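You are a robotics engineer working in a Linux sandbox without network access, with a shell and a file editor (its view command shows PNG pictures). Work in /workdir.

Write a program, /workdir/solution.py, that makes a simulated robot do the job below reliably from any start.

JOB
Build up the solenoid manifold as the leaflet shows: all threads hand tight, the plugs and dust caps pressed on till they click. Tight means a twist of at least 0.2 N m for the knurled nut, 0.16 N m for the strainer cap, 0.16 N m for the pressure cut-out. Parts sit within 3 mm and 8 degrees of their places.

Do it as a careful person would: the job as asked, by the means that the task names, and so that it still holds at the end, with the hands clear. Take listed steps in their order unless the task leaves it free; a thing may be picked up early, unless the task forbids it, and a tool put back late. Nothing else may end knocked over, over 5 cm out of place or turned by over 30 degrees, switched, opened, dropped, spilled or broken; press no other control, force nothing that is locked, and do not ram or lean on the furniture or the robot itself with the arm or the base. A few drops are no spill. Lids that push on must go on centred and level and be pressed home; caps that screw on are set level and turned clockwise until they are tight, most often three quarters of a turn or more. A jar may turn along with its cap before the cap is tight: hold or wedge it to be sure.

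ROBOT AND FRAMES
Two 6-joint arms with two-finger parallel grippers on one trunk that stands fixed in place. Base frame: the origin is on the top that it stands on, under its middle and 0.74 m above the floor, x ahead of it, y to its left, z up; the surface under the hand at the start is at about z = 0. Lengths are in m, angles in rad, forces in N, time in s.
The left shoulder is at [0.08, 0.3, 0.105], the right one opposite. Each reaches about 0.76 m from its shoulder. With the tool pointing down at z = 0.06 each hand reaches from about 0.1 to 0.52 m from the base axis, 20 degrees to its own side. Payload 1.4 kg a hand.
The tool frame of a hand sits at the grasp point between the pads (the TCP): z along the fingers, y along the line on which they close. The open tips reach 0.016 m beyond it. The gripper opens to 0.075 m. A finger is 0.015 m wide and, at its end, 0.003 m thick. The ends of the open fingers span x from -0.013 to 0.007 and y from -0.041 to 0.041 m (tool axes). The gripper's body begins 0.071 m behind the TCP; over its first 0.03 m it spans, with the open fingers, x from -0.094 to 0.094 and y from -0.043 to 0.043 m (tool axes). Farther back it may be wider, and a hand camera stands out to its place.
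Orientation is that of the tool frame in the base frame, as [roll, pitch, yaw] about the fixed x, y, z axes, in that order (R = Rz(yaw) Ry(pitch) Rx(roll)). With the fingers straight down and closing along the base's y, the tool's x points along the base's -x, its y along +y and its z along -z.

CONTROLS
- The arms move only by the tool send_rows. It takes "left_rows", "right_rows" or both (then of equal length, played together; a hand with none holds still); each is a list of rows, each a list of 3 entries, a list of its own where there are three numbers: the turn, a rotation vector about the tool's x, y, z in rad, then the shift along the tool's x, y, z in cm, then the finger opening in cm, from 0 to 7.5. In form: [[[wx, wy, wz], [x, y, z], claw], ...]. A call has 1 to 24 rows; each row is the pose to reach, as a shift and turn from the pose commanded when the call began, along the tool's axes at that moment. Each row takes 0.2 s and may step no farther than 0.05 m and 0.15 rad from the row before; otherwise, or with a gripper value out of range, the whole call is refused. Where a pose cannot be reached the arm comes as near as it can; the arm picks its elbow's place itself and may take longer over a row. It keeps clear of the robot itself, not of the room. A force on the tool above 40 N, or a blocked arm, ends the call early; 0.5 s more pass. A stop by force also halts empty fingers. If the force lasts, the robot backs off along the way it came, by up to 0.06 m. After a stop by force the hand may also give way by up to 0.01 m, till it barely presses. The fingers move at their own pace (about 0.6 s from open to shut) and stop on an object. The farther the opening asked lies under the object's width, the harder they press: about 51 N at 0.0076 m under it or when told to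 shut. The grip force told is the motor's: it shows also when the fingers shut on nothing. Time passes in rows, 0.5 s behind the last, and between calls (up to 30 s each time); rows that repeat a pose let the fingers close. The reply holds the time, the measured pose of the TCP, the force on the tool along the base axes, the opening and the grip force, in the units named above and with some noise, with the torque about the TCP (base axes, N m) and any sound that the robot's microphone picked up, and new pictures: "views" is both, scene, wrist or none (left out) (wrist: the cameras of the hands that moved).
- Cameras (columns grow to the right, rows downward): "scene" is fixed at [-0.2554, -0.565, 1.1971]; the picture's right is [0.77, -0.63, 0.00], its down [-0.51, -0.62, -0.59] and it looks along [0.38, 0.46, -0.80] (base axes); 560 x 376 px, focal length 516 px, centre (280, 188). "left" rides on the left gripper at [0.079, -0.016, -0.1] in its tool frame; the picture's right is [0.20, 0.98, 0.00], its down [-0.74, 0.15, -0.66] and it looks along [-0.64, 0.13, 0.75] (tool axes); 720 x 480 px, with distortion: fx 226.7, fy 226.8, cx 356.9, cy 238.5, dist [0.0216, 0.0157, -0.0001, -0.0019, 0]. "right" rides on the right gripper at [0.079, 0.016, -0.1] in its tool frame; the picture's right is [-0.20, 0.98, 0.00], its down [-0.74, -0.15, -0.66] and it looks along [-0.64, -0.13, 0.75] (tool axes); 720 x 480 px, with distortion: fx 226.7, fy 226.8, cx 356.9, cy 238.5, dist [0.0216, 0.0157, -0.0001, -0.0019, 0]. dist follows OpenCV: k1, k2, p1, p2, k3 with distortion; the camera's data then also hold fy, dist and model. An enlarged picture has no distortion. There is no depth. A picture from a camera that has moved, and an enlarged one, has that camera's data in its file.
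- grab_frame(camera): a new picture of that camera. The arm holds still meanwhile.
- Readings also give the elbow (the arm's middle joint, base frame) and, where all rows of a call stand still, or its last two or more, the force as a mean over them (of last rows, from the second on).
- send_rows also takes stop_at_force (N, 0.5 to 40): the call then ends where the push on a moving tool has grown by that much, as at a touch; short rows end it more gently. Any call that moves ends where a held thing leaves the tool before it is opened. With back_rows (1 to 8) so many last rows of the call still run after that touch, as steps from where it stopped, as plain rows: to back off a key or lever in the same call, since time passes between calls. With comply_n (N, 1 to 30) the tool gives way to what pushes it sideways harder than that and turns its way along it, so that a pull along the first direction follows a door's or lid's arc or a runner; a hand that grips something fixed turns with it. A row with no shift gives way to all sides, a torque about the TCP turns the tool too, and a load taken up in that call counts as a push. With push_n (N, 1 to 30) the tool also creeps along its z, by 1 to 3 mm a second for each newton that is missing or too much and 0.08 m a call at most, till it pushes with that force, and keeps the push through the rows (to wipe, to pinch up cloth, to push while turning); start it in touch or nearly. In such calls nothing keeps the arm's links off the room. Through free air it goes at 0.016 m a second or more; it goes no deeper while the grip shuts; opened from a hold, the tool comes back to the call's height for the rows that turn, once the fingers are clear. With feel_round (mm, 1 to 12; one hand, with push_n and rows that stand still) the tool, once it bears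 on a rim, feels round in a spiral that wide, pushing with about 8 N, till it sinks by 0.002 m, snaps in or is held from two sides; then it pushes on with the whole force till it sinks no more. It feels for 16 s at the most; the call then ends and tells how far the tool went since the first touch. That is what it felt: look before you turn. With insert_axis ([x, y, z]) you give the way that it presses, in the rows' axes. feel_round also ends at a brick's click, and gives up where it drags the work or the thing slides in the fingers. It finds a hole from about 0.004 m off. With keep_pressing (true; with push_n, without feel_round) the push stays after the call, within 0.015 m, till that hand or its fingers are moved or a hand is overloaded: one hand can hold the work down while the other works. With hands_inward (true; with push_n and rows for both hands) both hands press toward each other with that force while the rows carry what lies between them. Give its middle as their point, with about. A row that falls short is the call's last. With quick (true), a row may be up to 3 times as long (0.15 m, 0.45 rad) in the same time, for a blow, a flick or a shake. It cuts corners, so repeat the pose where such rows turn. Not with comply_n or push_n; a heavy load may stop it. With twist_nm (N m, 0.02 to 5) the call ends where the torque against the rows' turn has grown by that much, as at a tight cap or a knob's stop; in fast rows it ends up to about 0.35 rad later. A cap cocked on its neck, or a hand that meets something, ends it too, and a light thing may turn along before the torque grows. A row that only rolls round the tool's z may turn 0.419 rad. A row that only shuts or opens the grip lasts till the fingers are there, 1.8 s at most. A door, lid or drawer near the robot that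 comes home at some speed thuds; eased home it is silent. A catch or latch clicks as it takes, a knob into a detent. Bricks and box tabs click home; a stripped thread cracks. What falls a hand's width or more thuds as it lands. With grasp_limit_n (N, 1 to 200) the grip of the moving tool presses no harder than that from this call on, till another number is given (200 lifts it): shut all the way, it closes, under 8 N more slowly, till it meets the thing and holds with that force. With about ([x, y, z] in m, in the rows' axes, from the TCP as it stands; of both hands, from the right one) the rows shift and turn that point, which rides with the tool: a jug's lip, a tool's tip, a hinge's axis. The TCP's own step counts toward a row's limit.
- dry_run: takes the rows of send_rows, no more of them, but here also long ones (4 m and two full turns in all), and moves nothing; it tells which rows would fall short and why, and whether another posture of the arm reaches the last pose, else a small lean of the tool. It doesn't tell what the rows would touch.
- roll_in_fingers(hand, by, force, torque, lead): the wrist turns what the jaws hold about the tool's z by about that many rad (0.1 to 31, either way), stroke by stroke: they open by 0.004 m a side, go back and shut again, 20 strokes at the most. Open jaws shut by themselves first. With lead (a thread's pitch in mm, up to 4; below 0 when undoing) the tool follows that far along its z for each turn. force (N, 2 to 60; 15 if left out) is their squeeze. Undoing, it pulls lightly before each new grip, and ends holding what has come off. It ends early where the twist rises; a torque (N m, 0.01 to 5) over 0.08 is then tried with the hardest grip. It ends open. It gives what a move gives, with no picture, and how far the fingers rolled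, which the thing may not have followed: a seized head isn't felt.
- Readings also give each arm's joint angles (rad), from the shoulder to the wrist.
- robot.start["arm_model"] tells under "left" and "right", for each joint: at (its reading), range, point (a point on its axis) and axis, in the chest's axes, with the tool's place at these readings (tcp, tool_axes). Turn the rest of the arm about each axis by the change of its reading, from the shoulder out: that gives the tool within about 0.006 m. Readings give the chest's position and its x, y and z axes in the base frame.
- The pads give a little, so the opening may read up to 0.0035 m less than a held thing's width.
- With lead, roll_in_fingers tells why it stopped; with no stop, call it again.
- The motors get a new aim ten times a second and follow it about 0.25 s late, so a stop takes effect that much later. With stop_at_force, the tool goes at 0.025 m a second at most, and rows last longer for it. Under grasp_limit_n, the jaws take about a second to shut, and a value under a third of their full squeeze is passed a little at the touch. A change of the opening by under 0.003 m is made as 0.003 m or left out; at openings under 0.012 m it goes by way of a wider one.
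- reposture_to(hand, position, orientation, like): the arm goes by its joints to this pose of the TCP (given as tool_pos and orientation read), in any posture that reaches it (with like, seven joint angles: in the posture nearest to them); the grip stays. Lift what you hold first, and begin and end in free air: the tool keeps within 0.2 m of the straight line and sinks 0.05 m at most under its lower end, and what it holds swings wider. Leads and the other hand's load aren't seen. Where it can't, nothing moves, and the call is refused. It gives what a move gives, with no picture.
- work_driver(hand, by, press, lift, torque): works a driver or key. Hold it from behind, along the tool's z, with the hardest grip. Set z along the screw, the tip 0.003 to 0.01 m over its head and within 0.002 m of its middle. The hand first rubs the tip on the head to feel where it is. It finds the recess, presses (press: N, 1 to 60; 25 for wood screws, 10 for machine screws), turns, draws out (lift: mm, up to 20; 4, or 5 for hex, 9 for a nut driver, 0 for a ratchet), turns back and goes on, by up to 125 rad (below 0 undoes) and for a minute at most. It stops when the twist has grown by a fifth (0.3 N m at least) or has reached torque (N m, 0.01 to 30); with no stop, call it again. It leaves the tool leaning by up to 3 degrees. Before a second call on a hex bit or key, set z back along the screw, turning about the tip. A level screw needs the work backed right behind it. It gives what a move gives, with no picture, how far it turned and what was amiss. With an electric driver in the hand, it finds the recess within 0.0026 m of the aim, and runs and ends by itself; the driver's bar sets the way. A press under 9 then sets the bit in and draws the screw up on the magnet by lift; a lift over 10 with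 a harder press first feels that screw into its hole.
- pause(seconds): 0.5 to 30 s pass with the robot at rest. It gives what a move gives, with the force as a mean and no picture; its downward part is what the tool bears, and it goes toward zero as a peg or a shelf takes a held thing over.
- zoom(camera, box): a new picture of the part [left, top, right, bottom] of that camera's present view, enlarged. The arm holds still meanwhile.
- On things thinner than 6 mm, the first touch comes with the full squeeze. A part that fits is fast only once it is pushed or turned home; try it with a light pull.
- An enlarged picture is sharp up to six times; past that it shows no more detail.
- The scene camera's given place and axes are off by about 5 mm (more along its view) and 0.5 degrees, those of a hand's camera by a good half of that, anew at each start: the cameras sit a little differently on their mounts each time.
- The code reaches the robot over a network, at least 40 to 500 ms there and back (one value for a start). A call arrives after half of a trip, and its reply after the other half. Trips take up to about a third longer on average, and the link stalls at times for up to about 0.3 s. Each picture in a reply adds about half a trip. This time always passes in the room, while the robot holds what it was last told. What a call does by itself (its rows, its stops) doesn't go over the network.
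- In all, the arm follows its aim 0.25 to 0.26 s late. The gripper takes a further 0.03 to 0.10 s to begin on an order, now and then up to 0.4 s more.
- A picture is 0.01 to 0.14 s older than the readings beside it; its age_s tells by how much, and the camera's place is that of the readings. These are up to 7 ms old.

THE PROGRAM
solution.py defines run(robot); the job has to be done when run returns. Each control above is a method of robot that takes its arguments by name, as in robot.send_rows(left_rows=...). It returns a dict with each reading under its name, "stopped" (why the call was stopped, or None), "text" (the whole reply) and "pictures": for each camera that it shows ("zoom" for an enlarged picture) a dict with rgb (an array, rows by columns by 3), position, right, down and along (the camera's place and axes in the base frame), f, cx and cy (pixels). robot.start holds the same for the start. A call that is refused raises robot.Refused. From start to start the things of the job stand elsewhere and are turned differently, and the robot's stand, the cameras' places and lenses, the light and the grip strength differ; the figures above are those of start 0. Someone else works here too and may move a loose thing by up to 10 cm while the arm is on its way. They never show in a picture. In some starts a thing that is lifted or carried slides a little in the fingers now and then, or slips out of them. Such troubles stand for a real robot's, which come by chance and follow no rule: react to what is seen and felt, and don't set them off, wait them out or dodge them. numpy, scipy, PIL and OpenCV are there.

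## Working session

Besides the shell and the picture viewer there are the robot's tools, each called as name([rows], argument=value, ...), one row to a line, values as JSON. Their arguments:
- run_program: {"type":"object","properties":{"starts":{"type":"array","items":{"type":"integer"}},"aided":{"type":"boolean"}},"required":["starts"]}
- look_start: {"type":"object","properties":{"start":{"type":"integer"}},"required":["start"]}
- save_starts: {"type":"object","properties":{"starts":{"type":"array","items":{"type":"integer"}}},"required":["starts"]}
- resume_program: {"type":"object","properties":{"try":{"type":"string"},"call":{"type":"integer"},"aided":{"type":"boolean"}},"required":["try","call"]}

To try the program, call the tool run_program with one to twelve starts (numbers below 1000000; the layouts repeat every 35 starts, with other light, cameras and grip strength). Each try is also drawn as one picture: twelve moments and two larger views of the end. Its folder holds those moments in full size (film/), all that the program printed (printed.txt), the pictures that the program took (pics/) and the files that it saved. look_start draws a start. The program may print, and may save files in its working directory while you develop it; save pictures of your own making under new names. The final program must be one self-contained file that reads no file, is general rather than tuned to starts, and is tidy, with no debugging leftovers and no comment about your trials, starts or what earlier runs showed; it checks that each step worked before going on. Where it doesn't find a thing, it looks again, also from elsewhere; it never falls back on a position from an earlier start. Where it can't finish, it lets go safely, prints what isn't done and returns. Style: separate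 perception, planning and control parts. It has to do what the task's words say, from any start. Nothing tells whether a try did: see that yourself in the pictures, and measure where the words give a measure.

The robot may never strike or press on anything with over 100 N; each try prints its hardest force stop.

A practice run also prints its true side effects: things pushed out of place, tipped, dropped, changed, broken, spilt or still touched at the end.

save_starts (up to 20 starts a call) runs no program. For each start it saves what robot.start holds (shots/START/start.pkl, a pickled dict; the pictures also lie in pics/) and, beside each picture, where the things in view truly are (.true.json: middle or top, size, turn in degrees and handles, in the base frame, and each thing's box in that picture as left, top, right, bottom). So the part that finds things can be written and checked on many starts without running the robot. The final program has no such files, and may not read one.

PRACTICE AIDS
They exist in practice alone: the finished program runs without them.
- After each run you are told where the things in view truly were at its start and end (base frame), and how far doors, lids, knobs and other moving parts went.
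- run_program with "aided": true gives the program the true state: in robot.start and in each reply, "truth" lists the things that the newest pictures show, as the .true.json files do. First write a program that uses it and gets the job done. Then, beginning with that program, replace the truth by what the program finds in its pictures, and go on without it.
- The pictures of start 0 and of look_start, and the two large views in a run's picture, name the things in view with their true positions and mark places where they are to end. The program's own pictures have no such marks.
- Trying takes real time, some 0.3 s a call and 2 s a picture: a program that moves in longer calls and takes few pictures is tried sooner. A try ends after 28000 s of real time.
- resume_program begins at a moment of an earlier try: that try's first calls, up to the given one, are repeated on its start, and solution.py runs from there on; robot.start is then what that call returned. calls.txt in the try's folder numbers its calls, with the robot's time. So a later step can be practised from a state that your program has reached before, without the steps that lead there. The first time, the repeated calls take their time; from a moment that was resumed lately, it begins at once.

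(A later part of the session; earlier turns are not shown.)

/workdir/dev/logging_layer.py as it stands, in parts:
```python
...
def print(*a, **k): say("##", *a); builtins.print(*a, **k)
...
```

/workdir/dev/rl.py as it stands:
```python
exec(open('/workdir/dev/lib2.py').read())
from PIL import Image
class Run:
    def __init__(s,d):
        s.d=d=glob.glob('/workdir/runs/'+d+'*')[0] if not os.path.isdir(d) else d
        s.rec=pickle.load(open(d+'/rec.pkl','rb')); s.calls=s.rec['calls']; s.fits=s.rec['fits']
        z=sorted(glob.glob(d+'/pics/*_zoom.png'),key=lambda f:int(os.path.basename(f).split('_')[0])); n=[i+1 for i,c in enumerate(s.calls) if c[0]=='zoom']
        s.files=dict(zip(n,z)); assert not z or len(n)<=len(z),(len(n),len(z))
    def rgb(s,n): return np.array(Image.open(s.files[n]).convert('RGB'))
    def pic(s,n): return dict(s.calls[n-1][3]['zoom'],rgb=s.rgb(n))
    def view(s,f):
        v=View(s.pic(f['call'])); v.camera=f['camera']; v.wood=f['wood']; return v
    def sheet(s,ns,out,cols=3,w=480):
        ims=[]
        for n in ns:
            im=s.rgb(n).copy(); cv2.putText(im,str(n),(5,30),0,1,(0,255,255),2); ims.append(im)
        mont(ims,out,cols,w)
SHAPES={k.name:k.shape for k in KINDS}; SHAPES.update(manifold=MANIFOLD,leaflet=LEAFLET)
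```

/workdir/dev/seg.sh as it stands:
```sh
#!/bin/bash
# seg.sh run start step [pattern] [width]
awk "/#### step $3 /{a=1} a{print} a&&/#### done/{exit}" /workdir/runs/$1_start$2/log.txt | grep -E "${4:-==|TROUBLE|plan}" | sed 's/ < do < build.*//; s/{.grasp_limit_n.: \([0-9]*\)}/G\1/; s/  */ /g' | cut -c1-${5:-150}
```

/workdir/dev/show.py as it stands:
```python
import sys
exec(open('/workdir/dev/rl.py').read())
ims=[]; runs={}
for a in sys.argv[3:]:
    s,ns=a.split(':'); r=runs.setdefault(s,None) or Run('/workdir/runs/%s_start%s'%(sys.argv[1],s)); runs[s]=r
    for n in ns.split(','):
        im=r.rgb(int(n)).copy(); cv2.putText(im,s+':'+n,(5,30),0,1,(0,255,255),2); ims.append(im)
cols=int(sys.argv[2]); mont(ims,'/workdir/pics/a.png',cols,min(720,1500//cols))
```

```bash
cd /workdir && cat dev/rests.py | head -40; ls dev; dev/seg.sh 036 82 4 "==|TROUBLE|plan|DROP|cand|AT " 150 | head -60
```

```text
exec(open('/workdir/dev/mk.py').read())
R=Run('/workdir/runs/030_start10')
for kind in [KB[n] for n in sys.argv[1:]] or (RING,NUT,RED_CAP,STRAINER_CAP,STRAINER,CUT_OUT,PLUG,GREEN_COIL):
    for rest in kind.rests:
        w=world_from(R,R.rec['end']); w.joints={s:PARKED.copy() for s in SIDES}
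        p=next(p for p in w.parts if p.kind is kind); w.put(p,'bench',pose((0.28,0.13,0),0.5*Z)@rest,spread_of(MM,DEG))
        t=time.time(); H=Router(w,p).plan(next(s for s in STEPS if s.kind is kind))
        print(kind.name,rest[2,:3].round()+0,'%.0fs'%(time.time()-t),' | '.join(' '.join(hold_s(h).split()[2:]) for h in H))
MP.pkl
PP.pkl
ba.py
ba006.pkl
ba1.py
batch.py
cmdfit.py
col0.py
collect_survey.py
colours.py
common0.py
common1.py
digest.py
drops.py
end_eval.py
end_rep.py
err.pkl
err0.py
exp1.py
exp2.py
fing.pkl
fit_stats.py
flip.py
flip_eval.py
ident_eval.py
ident_pics.py
ident_show.py
kin0.py
lib0.py
lib1.py
lib2.py
logging_layer.py
man0.py
man1.py
manifolds.pkl
mk.py
nut_look.py
ov.py
parts0.py
parts1.py
plan_sim.py
refit.py
rests.py
rl.py
seg.sh
selfcol.py
selfcol2.py
show.py
subset.py
surv_eval.py
survey.py
sysid.py
vis0.py
 plan strainer cap cpu 0.2 l(0.236 0.445) t-7 o9 c1.0 | l(0.423 0.417) t-7 o4 c1.4 s2.7
== inspect strainer cap [237.2 445.5 13.5] 813s
 cand 415 [237. 445.] strainer cap up [0. 0. 1.] m1203 q0.78 cpu 0.6
 plan strainer cap cpu 0.1 l(0.235 0.444) t-7 o9 c0.4 | l(0.423 0.417) t-7 o4 c1.4 s2.7
== grasp strainer cap [235.3 445.2 13.5] 818s
 plan strainer cap cpu 0.0 l(0.423 0.417) t-7 o4 c1.4 s2.7
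== carry strainer cap [234. 444. 53.9] 837s
## DROPPED strainer cap [418. 415. 139.]
!! TROUBLE dropped < _dropping_send < travel < carry < _dropping_carry < bring
== search {} ['strainer cap']
 cand 441 [453. 858.] mesh strainer up [0. 0. 1.] m-0 q0.00 cpu 0.2
 cand 442 [474. 882.] mesh strainer up [0. 0. 1.] m-0 q0.00 cpu 0.2
 cand 443 [378. 417.] strainer cap up [ 0. 0. -1.] m907 q0.68 LEAN cpu 2.7
 cand 444 [396. 447.] strainer cap up [-1. 0. 0.] m920 q0.64 LEAN cpu 2.6
== searched; missing []
 plan strainer cap cpu 3.5 l(0.378 0.423) t-25 o5 c2.0 | l(0.290 0.443) t-7 o9 c0.5 | l(0.289 0.436) t-52 o9 c2.2 | l(0.228 0.392) t37 o9 c1.8 | l(0.2
== inspect strainer cap [380.8 422.6 19. ] 847s
 cand 446 [381. 423.] strainer cap up [ 0. 0. -1.] m771 q0.43 LEAN cpu 3.5
 plan strainer cap cpu 2.7 l(0.376 0.423) t-25 o5 c1.3 | l(0.290 0.443) t-7 o9 c0.4 | l(0.289 0.436) t-52 o9 c2.2 | l(0.228 0.392) t37 o9 c1.8 | l(0.2
== grasp strainer cap [378.4 422.2 18.6] 867s
 plan strainer cap cpu 1.3 l(0.290 0.443) t-7 o9 c0.4 | l(0.289 0.436) t-52 o9 c2.2 | l(0.228 0.392) t37 o9 c1.8 | l(0.228 0.370) t-52 o9 c1.5 | l(0.2
== carry strainer cap [375.4 420.4 54.5] 891s
== set_down strainer cap [291.8 443. 55.9] 895s
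 plan strainer cap cpu 1.3 l(0.289 0.436) t-52 o9 c2.9 | l(0.228 0.392) t37 o9 c1.8 | l(0.228 0.370) t-52 o9 c1.5 | l(0.288 0.449) t37 o9 c0.8 | l(0.2
== inspect strainer cap [291. 444. 13.5] 904s
 cand 465 [291. 444.] strainer cap up [0. 0. 1.] m1050 q0.63 LEAN cpu 2.2
 plan strainer cap cpu 0.1 l(0.290 0.441) t0 o9 c1.0 | l(0.423 0.417) t-7 o4 c1.4 s2.7
== grasp strainer cap [289.9 441.1 15.7] 908s
 plan strainer cap cpu 0.0 l(0.423 0.417) t-7 o4 c1.4 s2.7
== carry strainer cap [290.5 442.2 57.1] 930s
== fit_on strainer cap [423.7 420.4 117.5] 932s
 AT hover [ -3.9 0.3 100.6] tilt [ 1.5 -1. ] turn -0.00
 AT hover [ -2.8 0.9 101.2] tilt [ 1.5 -1.5] turn 0.00
 AT caught [ -2.7 1.1 101.2] tilt [ 1.5 -1.6] turn 0.00
 AT stir [ -2.4 1.3 101.4] tilt [ 1.1 -0.9] turn -0.00
 AT caught [ -2.3 1.4 101. ] tilt [ 1.3 -1.4] turn -0.00
 AT stir [ -1.9 1.8 101.3] tilt [ 1.1 -0.9] turn -0.00
 AT caught [ -1.8 1.9 101. ] tilt [ 1.4 -1.4] turn -0.00
 AT stir [ -1.3 2.1 101.4] tilt [ 1.1 -1. ] turn -0.00
!! TROUBLE the strainer cap catches on its seat < lower < fit_on
== clear strainer cap [425.1 418. 115.9] 974s
 plan strainer cap cpu 1.1 l(0.290 0.443) t-9 o9 c0.3
== carry strainer cap [425.1 417.9 115.9] 975s
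== set_down strainer cap [288.6 444.7 58. ] 979s
 plan strainer cap cpu 0.1 l(0.290 0.443) t-7 o9 c0.3 | l(0.423 0.417) t-7 o4 c1.4 s2.8
== inspect strainer cap [291. 444. 13.5] 988s
 cand 508 [291. 444.] strainer cap up [0. 0. 1.] m1169 q0.79 cpu 0.5
 plan strainer cap cpu 0.1 l(0.288 0.444) t-7 o9 c0.4 | l(0.423 0.417) t-7 o4 c1.4 s2.8
== grasp strainer cap [289. 444.8 13.6] 990s
 plan strainer cap cpu 0.0 l(0.423 0.417) t-7 o4 c1.4 s2.8
== carry strainer cap [288.6 443.9 53.9] 1011s
== fit_on strainer cap [421.6 420.8 117.3] 1015s
 AT hover [-0.8 -0.4 99. ] tilt [ 1. -0.6] turn -0.00
 AT hover [-0.1 0.6 99.8] tilt [ 0.6 -1.2] turn 0.00
 AT caught [-0.1 0.7 99.8] tilt [ 0.6 -1.4] turn 0.00
 AT stir [ 0. 0.8 100. ] tilt [ 0.2 -0.9] turn -0.00
 AT caught [ 0.2 1. 99.6] tilt [ 0.5 -1.5] turn -0.00
 AT stir [ 0.6 1.3 100. ] tilt [-0. -1.] turn -0.00
 AT caught [ 0.8 1.2 99.8] tilt [ 0.4 -1.6] turn -0.00
 AT stir [ 1.3 1.7 100.1] tilt [-0. -1.2] turn -0.00
```

```bash
cd /workdir && cat src/g_finder.py
```

```text
# =====================================================================================================================
# Perception: finding the parts
# =====================================================================================================================

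CELL = 3 * MM
GRID = np.stack(np.meshgrid(np.arange(-0.15, 0.8, CELL), np.arange(-0.9, 0.9, CELL), indexing="ij"), -1)
GRID = np.dstack([GRID, np.full(GRID.shape[:2], 12 * MM)])

# The merit is the area (square mm) whose colour a part explains, and the quality that of its fit, less some doubts.
Sighting = collections.namedtuple("Sighting", "view kind frame flat merit quality fit", defaults=[0, None])


class Finder:
    """Tells which part lies where, and keeps track of how much of the bench has been looked at."""

    def __init__(self, eyes):
        self.eyes, self.world = eyes, eyes.world
        self.unseen, self.disproved = np.ones(GRID.shape[:2], bool), []

    def restart(self):
        self.unseen[:] = True

    def spots(self, centre):
        """The middles of the stretches of bench that no picture has shown, large ones near a centre first."""
        world, points = self.world, GRID.reshape(-1, 3) + 8 * MM * Z
        local = apply(inv(world.frame(world.manifold)), points)
        free = clearances([*world.hulls(), *world.fixtures(), *world.standing()], points, np.zeros(len(points)), 0.01)
        likely = (free > 4 * MM) & (np.abs(local[:, :2] - (0, -0.03)) < (0.65, 0.35)).all(1)
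        likely = np.float32(likely * np.exp(-np.linalg.norm(points - centre, axis=1) / 0.2)).reshape(GRID.shape[:2])
        while (wide := cv2.erode(likely * self.unseen, np.ones((5, 5)))).any():
            spot = GRID.reshape(-1, 3)[(cv2.GaussianBlur(wide, (0, 0), 0.04 / CELL) * (wide > 0)).argmax()]
            yield spot
            self.unseen &= np.linalg.norm(GRID - spot, axis=-1) > 0.04

    def floors(self, points):
        """The height of what lies under each point: the bench, the manifold's plate or the holder."""
        local = apply(inv(self.world.frame(self.world.manifold)), points)
        return np.max([(solid.middle[2] + solid.half[2]) * (np.abs(local - solid.middle) < solid.half)[:, :2].all(1)
                       for solid in (MANIFOLD.solids[0], HOLDER.solids[0])], axis=0)

    def hovering(self, kind, frame):
        """How far a part in a pose would be over what lies under it."""
        corners = apply(frame, kind.hull.corners)
        return (corners[:, 2] - self.floors(0.85 * corners + 0.15 * corners.mean(0))).min()

    def crowded(self, points, without, within):
        """Whether any of the points is that near to something which a part could lean or lie on."""
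        bodies = [*self.world.hulls(without=without), *self.world.fixtures()]
        return clearances(bodies, points, np.zeros(len(points)), within).min() < within

    def blots(self, view):
        """Places in a view whose colour nothing known explains, each with the colours that are found there."""
        pixels = view.project(GRID)
        distance = np.linalg.norm(GRID - view.eye, axis=-1)
        inside = view.inside(pixels) & ((GRID - view.eye) @ view.camera[:3, 2] > 0.03)
        behind, depth = np.full(inside.shape, ANY), np.zeros(inside.shape)
        depth[inside], behind[inside], _ = cast([*self.world.bodies(), *view.robot], view.eye, view.rays(pixels[inside]))
        suits = np.zeros((ANY + 1, *inside.shape), np.float32)
        suits[:, inside] = view.suits(slice(None), pixels[inside])
        known = np.max([suits[c] * cv2.dilate(np.uint8(behind == c), np.ones((3, 3))) for c in np.unique(behind)], axis=0)
        clear = inside & (depth > distance - 0.01) & (view.f / distance > 450)
        self.unseen &= ~cv2.erode(np.uint8(clear), np.ones((5, 5))).astype(bool)
        colours = sorted({kind.colour for kind in KINDS})
        maps = np.array([cv2.GaussianBlur(suits[c] * (1 - known), (0, 0), 6 * MM / CELL) for c in colours])
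        strength = maps.max(0)
        peaks = (strength == cv2.dilate(strength, np.ones((9, 9)))) & (strength > 0.15) & (depth > distance - 0.06)
        peaks = sorted(map(tuple, np.argwhere(peaks)), key=lambda peak: -strength[peak])[:20]
        return [(GRID[peak], [c for c, level in zip(colours, maps) if level[peak] > 0.4 * strength[peak]])
                for peak in peaks]

    def guesses(self, view, place, kind, rests, levels, others, reach):
        """Sightings by colour alone, for ways of resting on levels near a place; the best first."""
        sightings = []
        for rest, level in itertools.product(rests, levels):
            centre = view.on_plane(view.project(place), level + apply(rest, kind.hull.middle)[2])[0]
            found = match(view, kind.shape, resting_frames(kind, (*centre[:2], level), [rest]), others, reach)[0]
            merit = found.gain * found.quality * (found.quality > 0.5 and found.shown > 0.45)
            sightings.append(Sighting(view, kind, found.frame, rests is kind.rests, merit))
        return sorted(sightings, key=lambda found: -found.merit)

    def judged(self, guess, without, perched):
        """A guess fitted to the edges, with less credit for a pose that is unusual or that the part could not keep."""
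        view, kind, frame = guess[:3]
        spread = (resting_spread(frame, kind, 4 * MM, flat=guess.flat) + model_error(view, frame, kind.shape)
                  + spread_of(1.5 * MM, 0.5 * DEG))
        centre = pose(apply(frame, kind.hull.middle))
        starts = [centre @ pose(turn=swing * DEG * Z) @ inv(centre) @ frame for swing in (0, -5, 5)]
        found = best_fit(view, Body(kind.shape, frame), self.world.bodies(without), spread, 12, 0.65, starts, 2)
        if guess.flat:
            swing = rotvec(found.frame @ inv(frame))[2]
            frame = pose(found.frame[:3, 3] * (1, 1, 0) + frame[2, 3] * Z, rot(swing * Z) @ frame[:3, :3])
        else:
            sight = unit(apply(found.frame, kind.hull.middle) - view.eye)
            frame = shifted(found.frame, -sight / sight[2] * (not perched) * self.hovering(kind, found.frame))
        usual = guess.flat and abs(frame[2, 2] - kind.rests[0][2, 2]) < 0.1 and abs(frame[2, 1]) < 0.1
        borne = perched or abs(self.hovering(kind, frame)) < 2 * MM
        core = apply(frame, 0.6 * kind.hull.corners + 0.4 * kind.hull.middle)
        doubts = (0.06 + 40 / guess.merit) * (not usual) + 0.15 * (not borne) + 0.3 * self.crowded(core, without, 0.1 * MM)
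        return guess._replace(frame=frame, quality=(found.quality - doubts) * (found.count > 30), fit=found)

    def identify(self, view, place, kinds, reach, without=None, perched=False):
        """The part that best explains the picture near a place; a perched one may lie on top of something."""
        others, levels = self.world.bodies(without), set(self.floors(place + 0.02 * np.array([X, Y, -X, -Y, 0 * Z])))
        levels |= {0.025, 0.04, 0.055} if perched and self.crowded(place[None], without, 0.03) else set()

        def best_of(guesses):
            return max((self.judged(guess, without, perched) for guess in guesses[:8] if guess.merit > 0.5 * guesses[0].merit),
                       key=lambda found: found.quality)

        guesses = max((self.guesses(view, place, kind, kind.rests, levels, others, max(reach, 0.8 * kind.shape.radius))
                       for kind in kinds), key=lambda guesses: guesses[0].merit)
        if guesses[0].merit < 60:
            return guesses[0]
        best = best_of(guesses)
        if best.quality < 0.55:
            corners = apply(best.frame, best.kind.hull.corners)
            guesses = self.guesses(view, corners.mean(0), best.kind, best.kind.leanings, [corners[:, 2].min()], others, reach)
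            if guesses[0].merit > best.merit * 0.8:
                best = max(best, best_of(guesses), key=lambda found: found.quality)
        if best.quality > 0.2 and -best.frame[2, 2] > best.kind.lowest_up - 0.5:
            return self.right_way_round(best, without, perched)
        return best

    def right_way_round(self, found, part, perched):
        """A sighting, or the same with the part's ends swapped if that explains more; a tie goes to how it last lay."""
        middle, axis = pose(found.kind.hull.middle), self.world.frame(part)[:3, 2] if part else Z
        swapped = self.judged(found._replace(frame=found.frame @ middle @ pose(turn=np.pi * Y) @ inv(middle)), part, perched)
        lead = evidence(found.fit, swapped.fit) - evidence(swapped.fit, found.fit) + 0.015 * found.frame[:3, 2] @ axis
        return (found if lead > 0 else swapped)._replace(quality=max(found.quality, swapped.quality))

    def register(self, part, sighting):
        """Takes a sighting as a part's pose."""
        self.world.put(part, "bench", sighting.frame, resting_spread(sighting.frame, part.kind, flat=sighting.flat))
        if not self.eyes.measure_thing(sighting.view, part, 0.35, starts=[sighting.fit.frame]):
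            part.parent = None
        return part.parent is not None

    def taken(self, place):
        return clearances(self.world.hulls(), place[None], np.zeros(1), 0.01)[0] < 5 * MM

    def detect(self, views, perched=False):
        """Looks for the missing parts in views that their cameras still have; the best explanations go first."""
        wanted, places, sightings = {part.kind.colour for part in self.world.missing()}, [], []
        for view in views:
            for place, colours in self.blots(view):
                passed = places + (self.disproved if view.name == "scene" else [])
                if (wanted.intersection(colours) and not self.taken(place)
                        and all(np.linalg.norm((place - other)[:2]) > 0.015 for other in passed)):
                    places.append(place)
                    near = view if view.scale(place) > 1500 else self.eyes.take(view.name, place, 0.2)
                    kinds = [kind for kind in KINDS if kind.colour in colours]
                    sightings.append(self.identify(near, place, kinds, 0.018, perched=perched))
        for found in sorted(sightings, key=lambda found: -found.merit * found.quality):
            part = next((part for part in self.world.missing() if part.kind is found.kind), None)
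            middle = apply(found.frame, found.kind.hull.middle)
            if found.merit > 70 and not self.taken(middle):
                if not (part and found.quality > (0.45 if perched else 0.55) and self.register(part, found)):
                    self.unseen |= np.linalg.norm((GRID - middle)[..., :2], axis=-1) < 0.03

    def confirm(self, view, part):
        """Finds a loose part afresh near where it is thought to be; one that is not there counts as missing."""
        middle, reach = self.world.middle(part), np.clip(self.eyes.doubt(view, part), 0.012, 0.03)
        perched = self.hovering(part.kind, self.world.frame(part)) > 0.01
        found = self.identify(view, middle, [part.kind], reach, part, perched)
        self.world.lose(part)
        if found.quality > 0.33 and self.register(part, found):
            return True
        self.disproved.append(middle)
        return False

    def presence(self, view, part):
        self.eyes.refresh(view)
        return presence(view, Body(part.shape, self.world.frame(part)), self.world.bodies(part))

    def absent(self, view, part):
        """Whether a view plainly shows that a part is not where it is thought to be."""
        return self.presence(view, part) < -0.2

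    def check(self, view, part, **options):
        """Measures a part where it is thought to be and tells whether that worked; an absent one counts as missing."""
        if self.eyes.measure_thing(view, part, 0.45, **options):
            return True
        if self.absent(view, part):
            self.world.lose(part)
        return False

    def confirm_mounted(self, view, part):
        """Measures a part on its seat, or higher up and askew where it may have stuck."""
        world, step = self.world, part.step
        self.eyes.measure_thing(view, world.manifold)
        if self.eyes.measure_thing(view, part, 0.45, retries=6):
            return True
        world.mount(part, step, 30 * MM, 9)
        starts = [world.seat(step, height) for height in np.arange(step.seat, step.mouth + 5, 4)]
        if self.eyes.measure_thing(view, part, 0.5, starts=starts):
            return True
        world.mount(part, step, 4 * MM)
        return False

    def confirm_held(self, view, part):
        """Measures how a part sits in the hand, also if it has slid there."""
        if self.eyes.measure_thing(view, part, 0.55):
            return True
        frame = self.world.belief.values[part]
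        self.world.put(part, part.parent, frame, grip_spread(frame, 4 * MM, 8 * DEG))
        return self.eyes.measure_thing(view, part, 0.3, retries=8)
```

```bash
cd /workdir && grep -n "zoom\|fit_on" runs/036_start82/log.txt | awk -F: '$1>0' | grep -A3 "fit_on strainer cap" | head -12; grep -n "SEATED" runs/036_start82/log.txt | cut -c1-260; sed -n '/fit_on strainer cap .421.6/,+22p' runs/036_start82/log.txt | sed 's/  */ /g' | cut -c1-140
```

```text
1044:== fit_on strainer cap [423.7 420.4 117.5] 932s
1056:[486] zoom left
1087:!! TROUBLE the strainer cap catches on its seat < lower < fit_on < do < build < run < <module> < _run_code < _run_module_as_main
1096:[502] zoom left
--
1148:== fit_on strainer cap [421.6 420.8 117.3] 1015s
1160:[530] zoom left
1191:!! TROUBLE the strainer cap catches on its seat < lower < fit_on < do < build < run < <module> < _run_code < _run_module_as_main
1199:[546] zoom left
--
1204:== fit_on strainer cap [421.3 417.5 116. ] 1059s
1216:[553] zoom left
386:  SEATED mesh strainer True [-147.9   -0.2   52. ] [ 0.6 -0.1  0. ] sd 1.0 TRUTH mesh strainer [0.425, 0.413, 0.076] y-26.0 t0 [0.052, 0.1]
458:  SEATED red dust cap True [-148.2   61.7   56.1] [ 0.1 -0.  -0. ] sd 0.9 TRUTH dust cap [0.486, 0.401, 0.064] y85.0 t0 [0.056, 0.072]
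898:  SEATED blue dust cap True [148.7  61.8  55.5] [ 0.2  0.  -0. ] sd 0.9 TRUTH dust cap [0.428, 0.111, 0.064] y73.0 t0 [0.056, 0.072]
== fit_on strainer cap [421.6 420.8 117.3] 1015s
[525 1019s] send l 7 gap 34.7 g 28.0 F [3.6, 1.6, 6.4] T [-0.02, 0.12, -0.02] 
 miss -1.0 1.8 8.2 -0.1 -0.5 -0.1
[526 1021s] send l 5 gap 34.7 g 27.8 F [1.7, 1.9, 9.0] T [-0.07, 0.13, -0.06] 
 miss -1.0 1.3 7.7 0.3 -0.9 -0.1
[527 1022s] send l 4 gap 34.7 g 27.8 F [0.1, 2.2, 8.3] T [-0.07, 0.22, -0.07] 
 miss -0.7 1.3 7.0 0.4 -1.0 -0.1
[528 1024s] send l 3 gap 34.7 g 27.8 F [-1.7, 1.6, 11.6] T [-0.05, 0.2, -0.07] 
 miss -0.6 1.0 6.9 0.4 -1.0 0.3
[529 1026s] send l 3 gap 34.7 g 27.6 F [-2.0, 2.0, 11.7] T [-0.04, 0.22, -0.04] 
 miss -0.6 0.5 7.0 0.9 -0.8 0.2
 AT hover [-0.8 -0.4 99. ] tilt [ 1. -0.6] turn -0.00
[530] zoom left
 fit left manifold q0.49 n366 s8.4 | -0.2 -1.0 -0.6 -0.3 0.0 -0.1
 fit left strainer cap q0.68 n296 s1.8 | -0.0 -0.2 0.5 -0.2 -0.1 -0.0
[531 1028s] send l 4 gap 34.7 g 28.3 F [-1.0, 1.4, 12.8] T [-0.02, 0.27, -0.05] 
 miss -0.5 0.4 10.6 0.9 -1.0 0.0
[532 1030s] send l 3 gap 34.7 g 28.1 F [0.1, 1.8, 12.0] T [0.01, 0.24, -0.01] 
 miss -0.2 0.1 10.8 0.7 -1.1 0.1
[533 1031s] send l 3 gap 34.7 g 28.3 F [0.2, 2.0, 11.9] T [-0.02, 0.23, -0.02] 
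 miss -0.0 -0.1 10.8 0.6 -1.2 -0.3
[534 1032s] send l 3 gap 34.7 g 27.8 F [0.2, 2.1, 12.0] T [-0.02, 0.26, -0.08] 
 miss -0.0 -0.1 10.8 0.4 -1.3 -0.1
== fit_on strainer cap [421.6 417.2 121.3] 1184s
[614 1188s] send l 7 gap 34.7 g 28.0 F [2.1, -0.1, 5.0] T [0.04, 0.12, 0.0] 
 miss -0.4 0.0 9.3 0.0 -1.0 0.2
[615 1190s] send l 5 gap 34.7 g 27.7 F [-2.2, -0.6, 6.4] T [0.01, 0.13, 0.02] 
 miss -0.2 -0.7 8.7 0.1 -1.0 0.0
[616 1192s] send l 4 gap 34.7 g 28.3 F [2.1, 1.3, 10.0] T [-0.06, 0.24, -0.04] 
 miss -0.2 -0.7 8.3 0.2 -1.2 -0.2
[617 1193s] send l 3 gap 34.7 g 27.8 F [-2.1, -1.2, 10.1] T [0.03, 0.21, 0.0] 
 miss -0.3 -0.4 8.1 0.2 -1.2 -0.1
[618 1195s] send l 3 gap 34.7 g 27.2 F [0.2, 0.9, 11.6] T [0.0, 0.19, -0.05] 
 miss -0.2 -0.5 8.2 0.2 -1.2 -0.1
 AT hover [ 0.3 0.4 100.2] tilt [ 0.5 -1.2] turn 0.00
[619] zoom left
 fit left manifold q0.52 n366 s1.5 | -0.2 -0.5 -0.1 -0.1 0.0 -0.0
 fit left strainer cap q0.76 n296 s0.9 | 0.1 -0.4 0.1 -0.2 -0.1 -0.0
[620 1197s] send l 3 gap 34.7 g 28.4 F [0.9, 1.6, 14.1] T [-0.08, 0.24, -0.04] 
 miss -0.1 -0.5 11.1 0.4 -1.3 0.0
[621 1198s] send l 3 gap 34.7 g 28.0 F [0.8, 0.1, 13.1] T [-0.06, 0.28, -0.07] 
 miss -0.2 -0.2 11.1 0.5 -1.5 0.0
[622 1200s] send l 3 gap 34.7 g 27.9 F [0.3, 0.1, 12.1] T [-0.07, 0.26, -0.07] 
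 miss -0.2 -0.2 11.1 0.5 -1.5 0.0
[623 1202s] send l 3 gap 34.7 g 28.2 F [0.1, 1.1, 12.7] T [-0.08, 0.27, -0.06] 
 miss -0.2 -0.2 11.1 0.5 -1.5 0.0
```

```bash
cd /workdir && python3 dev/show.py 036 3 82:415,446,465,508,530,546; python3 - <<'EOF'
import pickle
R=pickle.load(open('/workdir/runs/036_start82/rec.pkl','rb'))
last=None
for i,c in enumerate(R['calls']):
    T=c[2].get('truth')
    if not T: continue
    T=T.get('things',[]) if isinstance(T,dict) else T
    for t in T:
        if t['name']=='strainer cap':
            k=(tuple(t['centre']),t['tilt'])
            if k!=last and 410<i<560: print(i+1,k)
            last=k
EOF
```

```text
425 ((0.239, 0.441, 0.014), 0)
426 ((0.237, 0.44, 0.054), 0)
428 ((0.368, 0.423, 0.128), 3)
429 ((0.383, 0.419, 0.018), 162)
455 ((0.383, 0.418, 0.018), 162)
456 ((0.379, 0.416, 0.054), 163)
458 ((0.296, 0.438, 0.056), 180)
460 ((0.296, 0.439, 0.021), 180)
461 ((0.295, 0.439, 0.014), 180)
476 ((0.294, 0.439, 0.055), 180)
478 ((0.426, 0.416, 0.115), 174)
481 ((0.425, 0.415, 0.115), 173)
482 ((0.425, 0.417, 0.114), 179)
490 ((0.426, 0.416, 0.114), 179)
495 ((0.426, 0.415, 0.114), 180)
496 ((0.426, 0.415, 0.114), 179)
497 ((0.427, 0.414, 0.114), 179)
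498 ((0.426, 0.414, 0.114), 179)
501 ((0.291, 0.439, 0.055), 179)
503 ((0.292, 0.44, 0.016), 179)
504 ((0.291, 0.439, 0.014), 179)
505 ((0.291, 0.439, 0.014), 180)
519 ((0.291, 0.44, 0.014), 180)
520 ((0.291, 0.439, 0.054), 179)
522 ((0.424, 0.415, 0.117), 180)
525 ((0.424, 0.415, 0.114), 179)
529 ((0.424, 0.414, 0.114), 178)
532 ((0.425, 0.414, 0.114), 178)
534 ((0.425, 0.413, 0.114), 178)
537 ((0.425, 0.413, 0.114), 179)
538 ((0.425, 0.413, 0.114), 178)
539 ((0.426, 0.413, 0.114), 179)
540 ((0.426, 0.412, 0.114), 178)
541 ((0.426, 0.412, 0.114), 179)
545 ((0.424, 0.412, 0.115), 179)
548 ((0.424, 0.412, 0.114), 179)
558 ((0.425, 0.412, 0.114), 179)
559 ((0.424, 0.412, 0.114), 178)
560 ((0.425, 0.412, 0.114), 179)
```

View /workdir/pics/a.png

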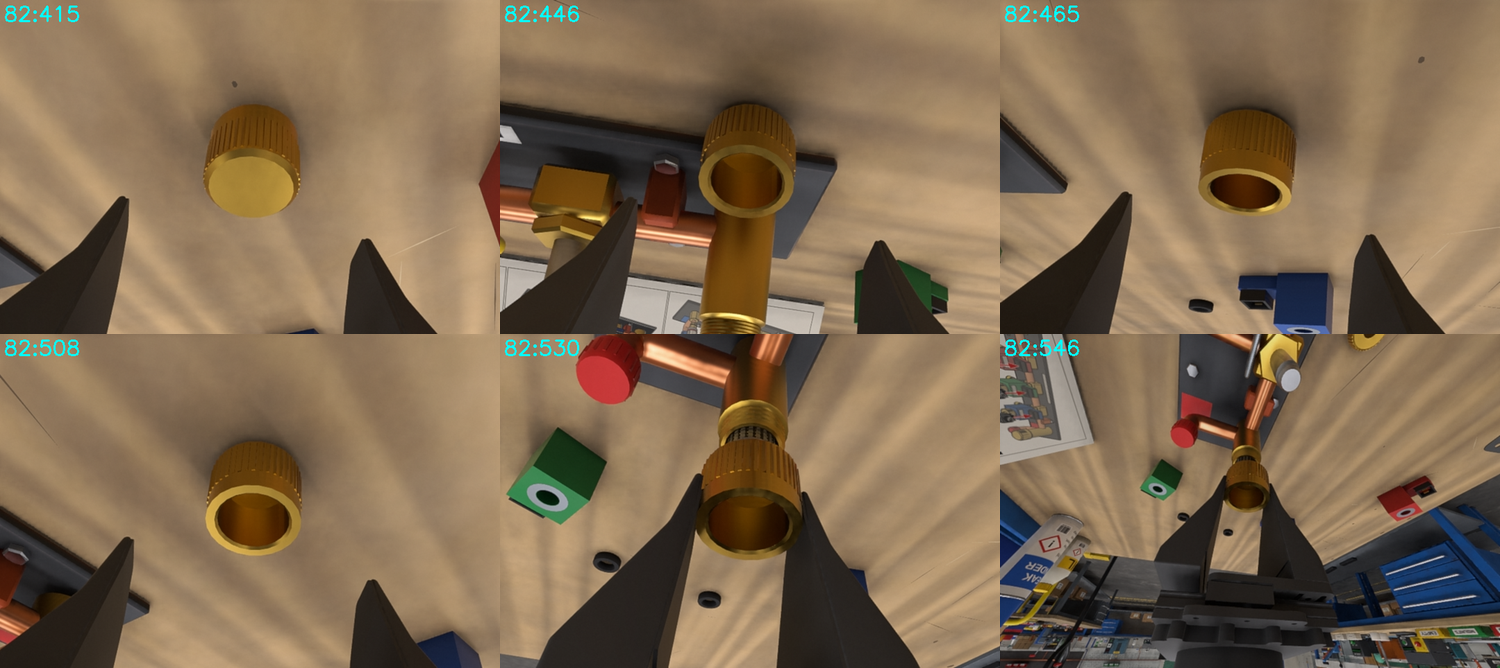

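```bash
cd /workdir && cat src/d_vision.py; cat dev/end_eval.py dev/end_rep.py
```

```text
# =====================================================================================================================
# Perception, one picture at a time: colours, rendering, and fitting a known shape to what is seen
# =====================================================================================================================


def colour_features(rgb):
    logs = np.log(rgb.astype(np.float32) + 8)
    return np.stack([logs[..., 0] - logs[..., 1], logs[..., 2] - logs[..., 1], logs.mean(-1)], -1)


@functools.cache
def colour_table():
    """For a grid of colours relative to the bench's wood, and last for glare, how plausible each class is, from 0 to 1."""
    grid = np.stack(np.meshgrid(*[np.linspace(-2, 2, 81)] * 3, indexing="ij"), -1).astype(np.float32)
    density = np.zeros((ANY, *grid.shape[:3]), np.float32)
    for colour, modes in COLOUR_MODES.items():
        for share, mean, spread in modes:
            density[colour] += share / np.prod(spread) * (1 + (((grid - mean) / spread) ** 2).sum(-1) / 8) ** -5.5
    plausible = np.minimum(1, 1.5 * np.sqrt(density / np.maximum(density.max(0), 1e-3)))
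    table = np.concatenate([plausible, np.ones((1, *grid.shape[:3]), np.float32)]).reshape(ANY + 1, -1)
    return np.c_[table, np.isin(range(ANY + 1), (LIGHT, STEEL, BRASS, COPPER, ANY))]


class View:
    """A picture without distortion, with its camera's pose and the parts of the robot that hide some of it."""

    def __init__(self, picture):
        self.rgb, self.f, self.centre = picture["rgb"], picture["f"], np.array([picture["cx"], picture["cy"]]) - 0.5
        axes = np.array([picture["right"], picture["down"], picture["along"]]).T
        self.camera = pose(picture["position"], Rotation.from_matrix(axes).as_matrix())
        self.size = np.array(self.rgb.shape[1::-1])
        self.tone = cv2.GaussianBlur(self.rgb.astype(np.float32), (0, 0), 0.7)
        self.robot, self.wood = [], np.array([0.24, -0.38, 4.9])

    @property
    def eye(self):
        return self.camera[:3, 3]

    def weigh_wood(self, bodies, guess):
        """Takes the colour of the bare bench, against which all others are judged, from where no body hides it."""
        pixels = np.stack(np.meshgrid(*[np.linspace(8, size - 8, 30) for size in self.size]), -1).reshape(-1, 2)
        rays = self.rays(pixels)
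        bare = (cast([*bodies, *self.robot], self.eye, rays)[1] == WOOD) & (rays[:, 2] < -0.1)
        features, self.wood = colour_features(self.tone[self.index(pixels[bare])]), guess
        for spread in (0.14, 0.1, 0.06, 0.04):
            weights = np.exp(-0.5 * (((features - self.wood) / [spread, 1.5 * spread, 0.4]) ** 2).sum(1))
            self.wood = (weights @ features + guess) / (weights.sum() + 1)

    def shades(self):
        """For each pixel, its column of the colour table."""
        cells = np.clip(np.rint((colour_features(self.tone) - self.wood + 2) * 20), 0, 80)
        return np.where((self.tone > (236, 236, 190)).all(-1), -1, cells @ [81 * 81, 81, 1]).astype(np.int32)

    def project(self, points):
        local = apply(inv(self.camera), points)
        return self.f * local[..., :2] / np.maximum(local[..., 2:], 1e-3) + self.centre

    def scale(self, point):
        """Pixels to the metre at a point."""
        return self.f / max(apply(inv(self.camera), point)[2], 0.03)

    def rays(self, pixels):
        flat = (np.reshape(pixels, (-1, 2)) - self.centre) / self.f
        return unit(np.c_[flat, np.ones(len(flat))]) @ self.camera[:3, :3].T

    def on_plane(self, pixels, height):
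        rays = self.rays(pixels)
        return self.eye + rays * (height - self.eye[2]) / np.minimum(rays[:, 2:], -1e-3)

    def inside(self, pixels, margin=3):
        return ((pixels >= margin) & (pixels < self.size - 1 - margin)).all(-1)

    def index(self, pixels):
        cells = np.clip(np.rint(pixels), 0, self.size - 1).astype(int)
        return cells[..., 1], cells[..., 0]

    def suits(self, colours, pixels):
        """How well the colours of pixels suit classes."""
        return colour_table()[colours, self.shades[self.index(pixels)]]


def cast(bodies, eye, rays, blank=WOOD):
    """For each unit ray the distance, the colour class and the normal of the nearest surface."""
    depth, normal = np.full(len(rays), 9.0), np.zeros((len(rays), 3))
    colour = np.where((rays[:, 2] > -0.05) & (blank == WOOD), ANY, blank)
    for body in bodies:
        toward = body.middle - eye
        along = rays @ toward
        near = np.flatnonzero(toward @ toward - np.maximum(along, 0) ** 2 < body.shape.radius ** 2)
        local_eye, local_rays = apply(inv(body.frame), eye), rays[near] @ body.frame[:3, :3]
        for solid in body.shape.solids if len(near) else ():
            which, far, face = solid.hit(local_eye, local_rays)
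            nearer = far < depth[near[which]]
            which = near[which[nearer]]
            depth[which], colour[which] = far[nearer], solid.colour
            normal[which] = solid.normals[face[nearer]] @ body.frame[:3, :3].T
    return depth, colour, normal


class Outline:
    """Points along the edges of a body that should show in a view, with the colours on their two sides."""

    def __init__(self, view, body, others, most=600):
        local_eye = apply(inv(body.frame), view.eye)
        ends = np.concatenate([solid.corners[solid.edges[solid.outline(local_eye)]]
                               for solid in body.shape.solids if solid.sharp])
        ends = ends[(apply(inv(view.camera) @ body.frame, ends)[..., 2] > 0.02).all(1)]
        tips = view.project(apply(body.frame, ends))
        seen = ((tips.max(1) > 0) & (tips.min(1) < view.size)).all(1)
        ends, tips = ends[seen], tips[seen]
        lengths = np.linalg.norm(tips[:, 1] - tips[:, 0], axis=1)
        marks = np.arange(1, lengths.sum(), np.clip(lengths.sum() / (4 * most), 3, 8))
        edge = np.searchsorted(np.cumsum(lengths), marks)
        share = (np.cumsum(lengths)[edge] - marks) / lengths[edge]
        points = ends[edge, 1] + share[:, None] * (ends[edge, 0] - ends[edge, 1])
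        pixels = view.project(apply(body.frame, points))
        across = unit(tips[edge, 1] - tips[edge, 0]) @ [[0, 1], [-1, 0]]
        rays = view.rays([pixels, pixels - 1.5 * across, pixels + 1.5 * across])
        depth, colour, normal = (a.reshape(3, len(points), *a.shape[1:])
                                 for a in cast([body, *others, *view.robot], view.eye, rays))
        folded = ((normal[1] * normal[2]).sum(1) < 0.85) & (colour[1] != DARK)
        shown = (view.inside(pixels, 5) & (depth[0] > np.linalg.norm(points - local_eye, axis=1) - 0.6 * MM)
                 & ((colour[1] != colour[2]) | folded))
        self.view, self.points, self.across, self.colours = view, points[shown], across[shown], colour[1:, shown]
        self.pixels, self.weights = pixels[shown], np.where(colour[1] != colour[2], 1, 0.2)[shown]

    def strength(self, shifts):
        """Points by shifts: how much the picture looks like each edge that far from where it is expected."""
        view, across = self.view, self.across[:, None]
        pixels = self.pixels[:, None] + shifts
        before, after = (sum(cv2.remap(view.tone, (pixels + side * across + k * across @ [[0, 1], [-1, 0]])
                                       .astype(np.float32), None, cv2.INTER_LINEAR, borderMode=cv2.BORDER_REPLICATE)
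                             for k in (-0.8, 0.8)) for side in (-1, 1))
        step = (after - before) / ((after + before) / 2 + 50)
        mean = step.mean(2)
        contrast = np.sqrt(mean ** 2 + 3 * ((step - mean[..., None]) ** 2).sum(2))
        suited = [0.25 + 0.75 * view.suits(colour[:, None], pixels + side * across)
                  for colour, side in zip(self.colours, (-2.5, 2.5))]
        return contrast, suited[0] * suited[1]

    def best_shift(self, reach):
        """The shift of the whole outline in the picture that suits it best, and how well."""
        steps = np.linspace(-reach, reach, 2 * int(min(reach / 2, 14)) + 1)
        shifts = np.stack(np.meshgrid(steps, steps), -1).reshape(-1, 2)
        contrast, suited = self.strength(shifts)
        merit = (np.minimum(contrast / 0.15, 1) * suited).mean(0) * (1 - 0.1 * ((shifts / reach) ** 2).sum(1))
        return shifts[merit.argmax()], merit.max()

    def offsets(self, reach):
        """How far across each point the real edge lies, and how sure that is."""
        steps = np.arange(-reach - 1, reach + 2)
        contrast, suited = self.strength(steps[:, None] * self.across[:, None])
        left, middle, right = contrast[:, :-2], contrast[:, 1:-1], contrast[:, 2:]
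        offset = steps[1:-1] + np.clip(0.5 * (right - left) / (2 * middle - right - left + 1e-9), -0.5, 0.5)
        peak = ((middle >= left) & (middle > right)) * suited[:, 1:-1]
        best = (peak * np.minimum(middle, 0.4) ** 0.7 * np.exp(-(offset / reach) ** 2)).argmax(1)
        rows = np.arange(len(best))
        return offset[rows, best], (np.minimum(1, middle / 0.15) * peak)[rows, best]

    def gradient(self, frame):
        """How far each point moves across its edge in the picture for a step of the body's frame."""
        view, world = self.view, apply(frame, self.points)
        local = apply(inv(view.camera), world)
        slope = np.c_[self.across, -(self.across * local[:, :2]).sum(1) / local[:, 2]] * view.f / local[:, 2:]
        slope = slope @ view.camera[:3, :3].T
        return np.c_[slope, np.cross(world - frame[:3, 3], slope)]


# The quality is the share of the expected edges that is seen; the last two tell that for each point on them.
Fit = collections.namedtuple("Fit", "frame quality information count pixels seen")


def fit(view, body, others, spread, reach, start=None):
    """The pose that suits a body's edges best, given the covariance of its present one and a search width (px)."""
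    prior, frame = np.linalg.inv(spread), body.frame if start is None else start
    result = Fit(frame, 0.0, np.zeros((6, 6)), 0, np.zeros((0, 2)), np.zeros(0))
    for width in ([reach, 10] if reach > 12 else [reach] if reach > 6 else []) + [6, 4, 3, 3]:
        outline = Outline(view, Body(body.shape, frame), others)
        if len(outline.points) < 12:
            return result
        if width > 6:
            offset, sure = outline.across @ outline.best_shift(width)[0], np.ones(len(outline.points))
        else:
            offset, sure = outline.offsets(width)
        slope, step = outline.gradient(frame), np.zeros(6)
        worth = min(0.5, 60 / len(offset)) / max(1, width / 3) ** 2
        for _ in range(6):
            weights = worth * sure / (1 + ((offset - slope @ step) / max(1, width / 3) / (1 + 99 * (width > 6))) ** 2) ** 2
            information = slope.T @ (slope * weights[:, None])
            step = np.linalg.solve(information + prior, slope.T @ (weights * offset) - prior @ difference(frame, body.frame))
        frame = nudged(frame, step)
        seen = sure * (np.abs(offset - slope @ step) < 1.3)
        result = Fit(frame, np.average(seen, weights=outline.weights), information, len(offset), outline.pixels, seen)
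    return result


def best_fit(view, body, others, spread, reach, enough, starts=(None,), retries=0):
    """The best of the fits from some starts, and from random ones as long as none is of enough quality."""
    fits = [fit(view, body, others, spread, reach if start is None else 10, start) for start in starts]
    while retries and max(found.quality for found in fits) < enough:
        start = nudged(body.frame, np.linalg.cholesky(spread) @ RANDOM.normal(size=6))
        fits.append(fit(view, body, others, spread, reach, start))
        retries -= 1
    best = max(fits, key=lambda found: found.quality * min(found.count, 60))
    return fit(view, body, others, spread, 6, best.frame)


def evidence(one, other):
    """How much the edges that one fit has and another has not speak for it."""
    own = np.linalg.norm(one.pixels[:, None] - other.pixels, axis=2).min(1, initial=np.inf) > 2.5
    return (one.seen[own] - 0.3).sum() / (one.count + other.count + 1)


Match = collections.namedtuple("Match", "frame gain quality shown")


def match(view, shape, frames, others, reach):
    """Renders poses of a shape and slides them over the picture by up to reach (m); gives the best of each.

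    The gain is the area (square mm) that the shape explains better than the other bodies and the bench do."""
    middle = apply(frames[0], shape.middle)
    cell, half = shape.radius / 17, 21
    slide, pitch = int(reach / cell) + 1, cell * view.scale(middle)
    steps = np.arange(-half - slide, half + slide + 1) * pitch
    pixels = view.project(middle) + np.stack(np.meshgrid(steps, steps), -1)
    depth, behind, _ = cast([*others, *view.robot], view.eye, view.rays(pixels))
    depth, behind = depth.reshape(pixels.shape[:2]), behind.reshape(pixels.shape[:2])
    shown = view.inside(pixels) & (depth > np.linalg.norm(middle - view.eye) - min(shape.radius, 0.03))
    suits = sum(view.suits(slice(None), pixels + pitch * np.array(corner))
                for corner in itertools.product((-0.25, 0.25), repeat=2)) / 4
    square = np.ones((3, 3), np.uint8)
    known = np.max([suits[c] * cv2.dilate(np.uint8(behind == c), square) for c in np.unique(behind)], axis=0)
    rays = view.rays(pixels[slide:-slide, slide:-slide])
    drawn = np.array([cast([Body(shape, frame)], view.eye, rays, blank=-1)[1] for frame in frames])
    inner = drawn >= 0
    rim = np.array([cv2.dilate(np.uint8(mask).reshape(2 * half + 1, -1), square, iterations=3).ravel()
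                    for mask in inner]) & ~inner

    def total(values, masks):
        windows = np.lib.stride_tricks.sliding_window_view(np.float32(values * shown), (2 * half + 1,) * 2)
        return windows.reshape(-1, masks.shape[1]) @ np.float32(masks.T)

    agreed = sum(total(suits[c], drawn == c) for c in np.unique(drawn[inner]))
    area, stray = total(1, inner), total(1 - known, rim)
    gain = (agreed - total(known, inner) - 0.5 * stray) * (cell / MM) ** 2
    quality = np.minimum(agreed / (area + 1), 1 - stray / (total(1, rim) + 1))
    matches = []
    for k, best in enumerate(gain.argmax(0)):
        centre = apply(frames[k], shape.middle)
        shift = (np.array(divmod(best, 2 * slide + 1))[::-1] - slide) * pitch
        moved = shifted(frames[k], view.on_plane(view.project(centre) + shift, centre[2])[0] - centre)
        matches.append(Match(moved, gain[best, k], quality[best, k], area[best, k] / (inner[k].sum() + 1)))
    return sorted(matches, key=lambda found: -found.gain)


def presence(view, body, others):
    """From -1 to 1: how much better the picture's colours suit the scene with a body than without it."""
    steps = np.linspace(-1, 1, 41) * body.shape.radius * view.scale(body.middle)
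    pixels = view.project(body.middle) + np.stack(np.meshgrid(steps, steps), -1).reshape(-1, 2)
    pixels = pixels[view.inside(pixels)]
    there, gone = (cast([*bodies, *others, *view.robot], view.eye, view.rays(pixels))[1] for bodies in ([body], []))
    telling = (there != gone) & (there != ANY) & (gone != ANY)
    return (view.suits(there, pixels) - view.suits(gone, pixels))[telling].sum() / (telling.sum() + 60)
exec(open('/workdir/dev/mk.py').read())
import multiprocessing as mp
FL={('031_start10','strainer cap'),('031_start11','knurled nut'),('032_start14','blue dust cap'),('032_start14','coil plug'),('032_start14','pressure cut-out'),('032_start15','coil plug'),('032_start15','pressure cut-out')}
keep=Finder.right_way_round; got=[]
def spy(self,found,part,perched):
    middle=pose(found.kind.hull.middle)
    sw=self.judged(found._replace(frame=found.frame@middle@pose(turn=np.pi*Y)@inv(middle)),part,perched); got.append((found,sw)); return found
Finder.right_way_round=spy
def one(R,call,K,m,tag):
    w,v=view_from(R,snap_at(R,call))
    for p in w.loose(m,0.012): w.lose(p)
    class E: world=w
    got.clear(); Finder(E).identify(v,m,[K],0.012)
    if not got: return []
    a,b=got[-1]; c=apply(a.frame,K.hull.middle); q=v.project(c); h=1.25*K.shape.radius*v.scale(c); A=np.array([[80/h,0,80-q[0]*80/h],[0,80/h,80-q[1]*80/h]])
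    tops=[A@np.r_[v.project(apply(x.frame,(0,0,z))),1] for x in (a,b) for z in (0,K.height)]
    return [dict(run=os.path.basename(R.d),call=call,cam=v.name,kind=K.name,tag=tag,a=(a.frame,tuple(a.fit),a.quality),b=(b.frame,tuple(b.fit),b.quality),flat=a.flat,im=cv2.warpAffine(v.rgb,A,(160,160),flags=cv2.INTER_CUBIC),tops=tops,steep=unit(v.eye-c)[2])]
def evaluate(d):
    R=Run(d); out=[]; want=lambda n:any(k in n for k in KINDS_WANTED)
    if os.path.exists(d+'/shots.pkl'):
        for name,call,m in pickle.load(open(d+'/shots.pkl','rb')):
            if want(name): out+=one(R,call,KB[name],m,'down' if (os.path.basename(d),name) in FL else 'up')
    for s in R.rec['sights']:
        if want(s['kind']) and s['quality']>0.33: out+=one(R,s['call'],KB[s['kind']],apply(s['frame'],KB[s['kind']].hull.middle),'')
    return out
KINDS_WANTED=sys.argv[1].split(',')
cv2.setNumThreads(1)
with mp.Pool(2) as p: res=sum(p.map(evaluate,sorted(sum((glob.glob('/workdir/runs/'+a+'*') for a in sys.argv[2:]),[])),1),[])
pickle.dump(res,open('/tmp/ends.pkl','wb')); print(len(res))
exec(open('/workdir/dev/mk.py').read())
res=pickle.load(open('/tmp/ends.pkl','rb')); ims=[]; L=collections.defaultdict(list)
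for r in res:
    a,b=Fit(*r['a'][1]),Fit(*r['b'][1]); lead=evidence(a,b)-evidence(b,a); z=r['a'][0][2,2]
    usual=r['run'][:3]=='027' and abs(z)>0.9 or r['tag']=='up'
    if usual: L[r['kind']].append(lead*np.sign(z))
    elif r['run'][:3]=='027': L[r['kind']+' lying'].append(lead)
    if (usual and lead*np.sign(z)<0.005) or (not usual and (lead<0.02)):
        im=r['im'].copy(); t=r['tops'][:2] if lead>0 else r['tops'][2:]
        cv2.arrowedLine(im,tuple(np.int32(t[0])),tuple(np.int32(t[1])),(0,255,0),1,cv2.LINE_AA,tipLength=0.2)
        cv2.putText(im,'%s/%s:%d'%(r['run'][1:3],r['run'][9:],r['call']),(2,12),0,0.4,(0,0,0)); cv2.putText(im,'z%.1f %.3f q%.2f'%(z*np.sign(lead),abs(lead),max(a.quality,b.quality)),(2,155),0,0.45,(255,255,255)); ims.append(im)
for k,v in L.items(): print(k,len(v),np.sort(v)[:6].round(3),'median %.3f'%np.median(v))
print(len(ims)); mont(ims[:90],'pics/a.png',10,160)
```

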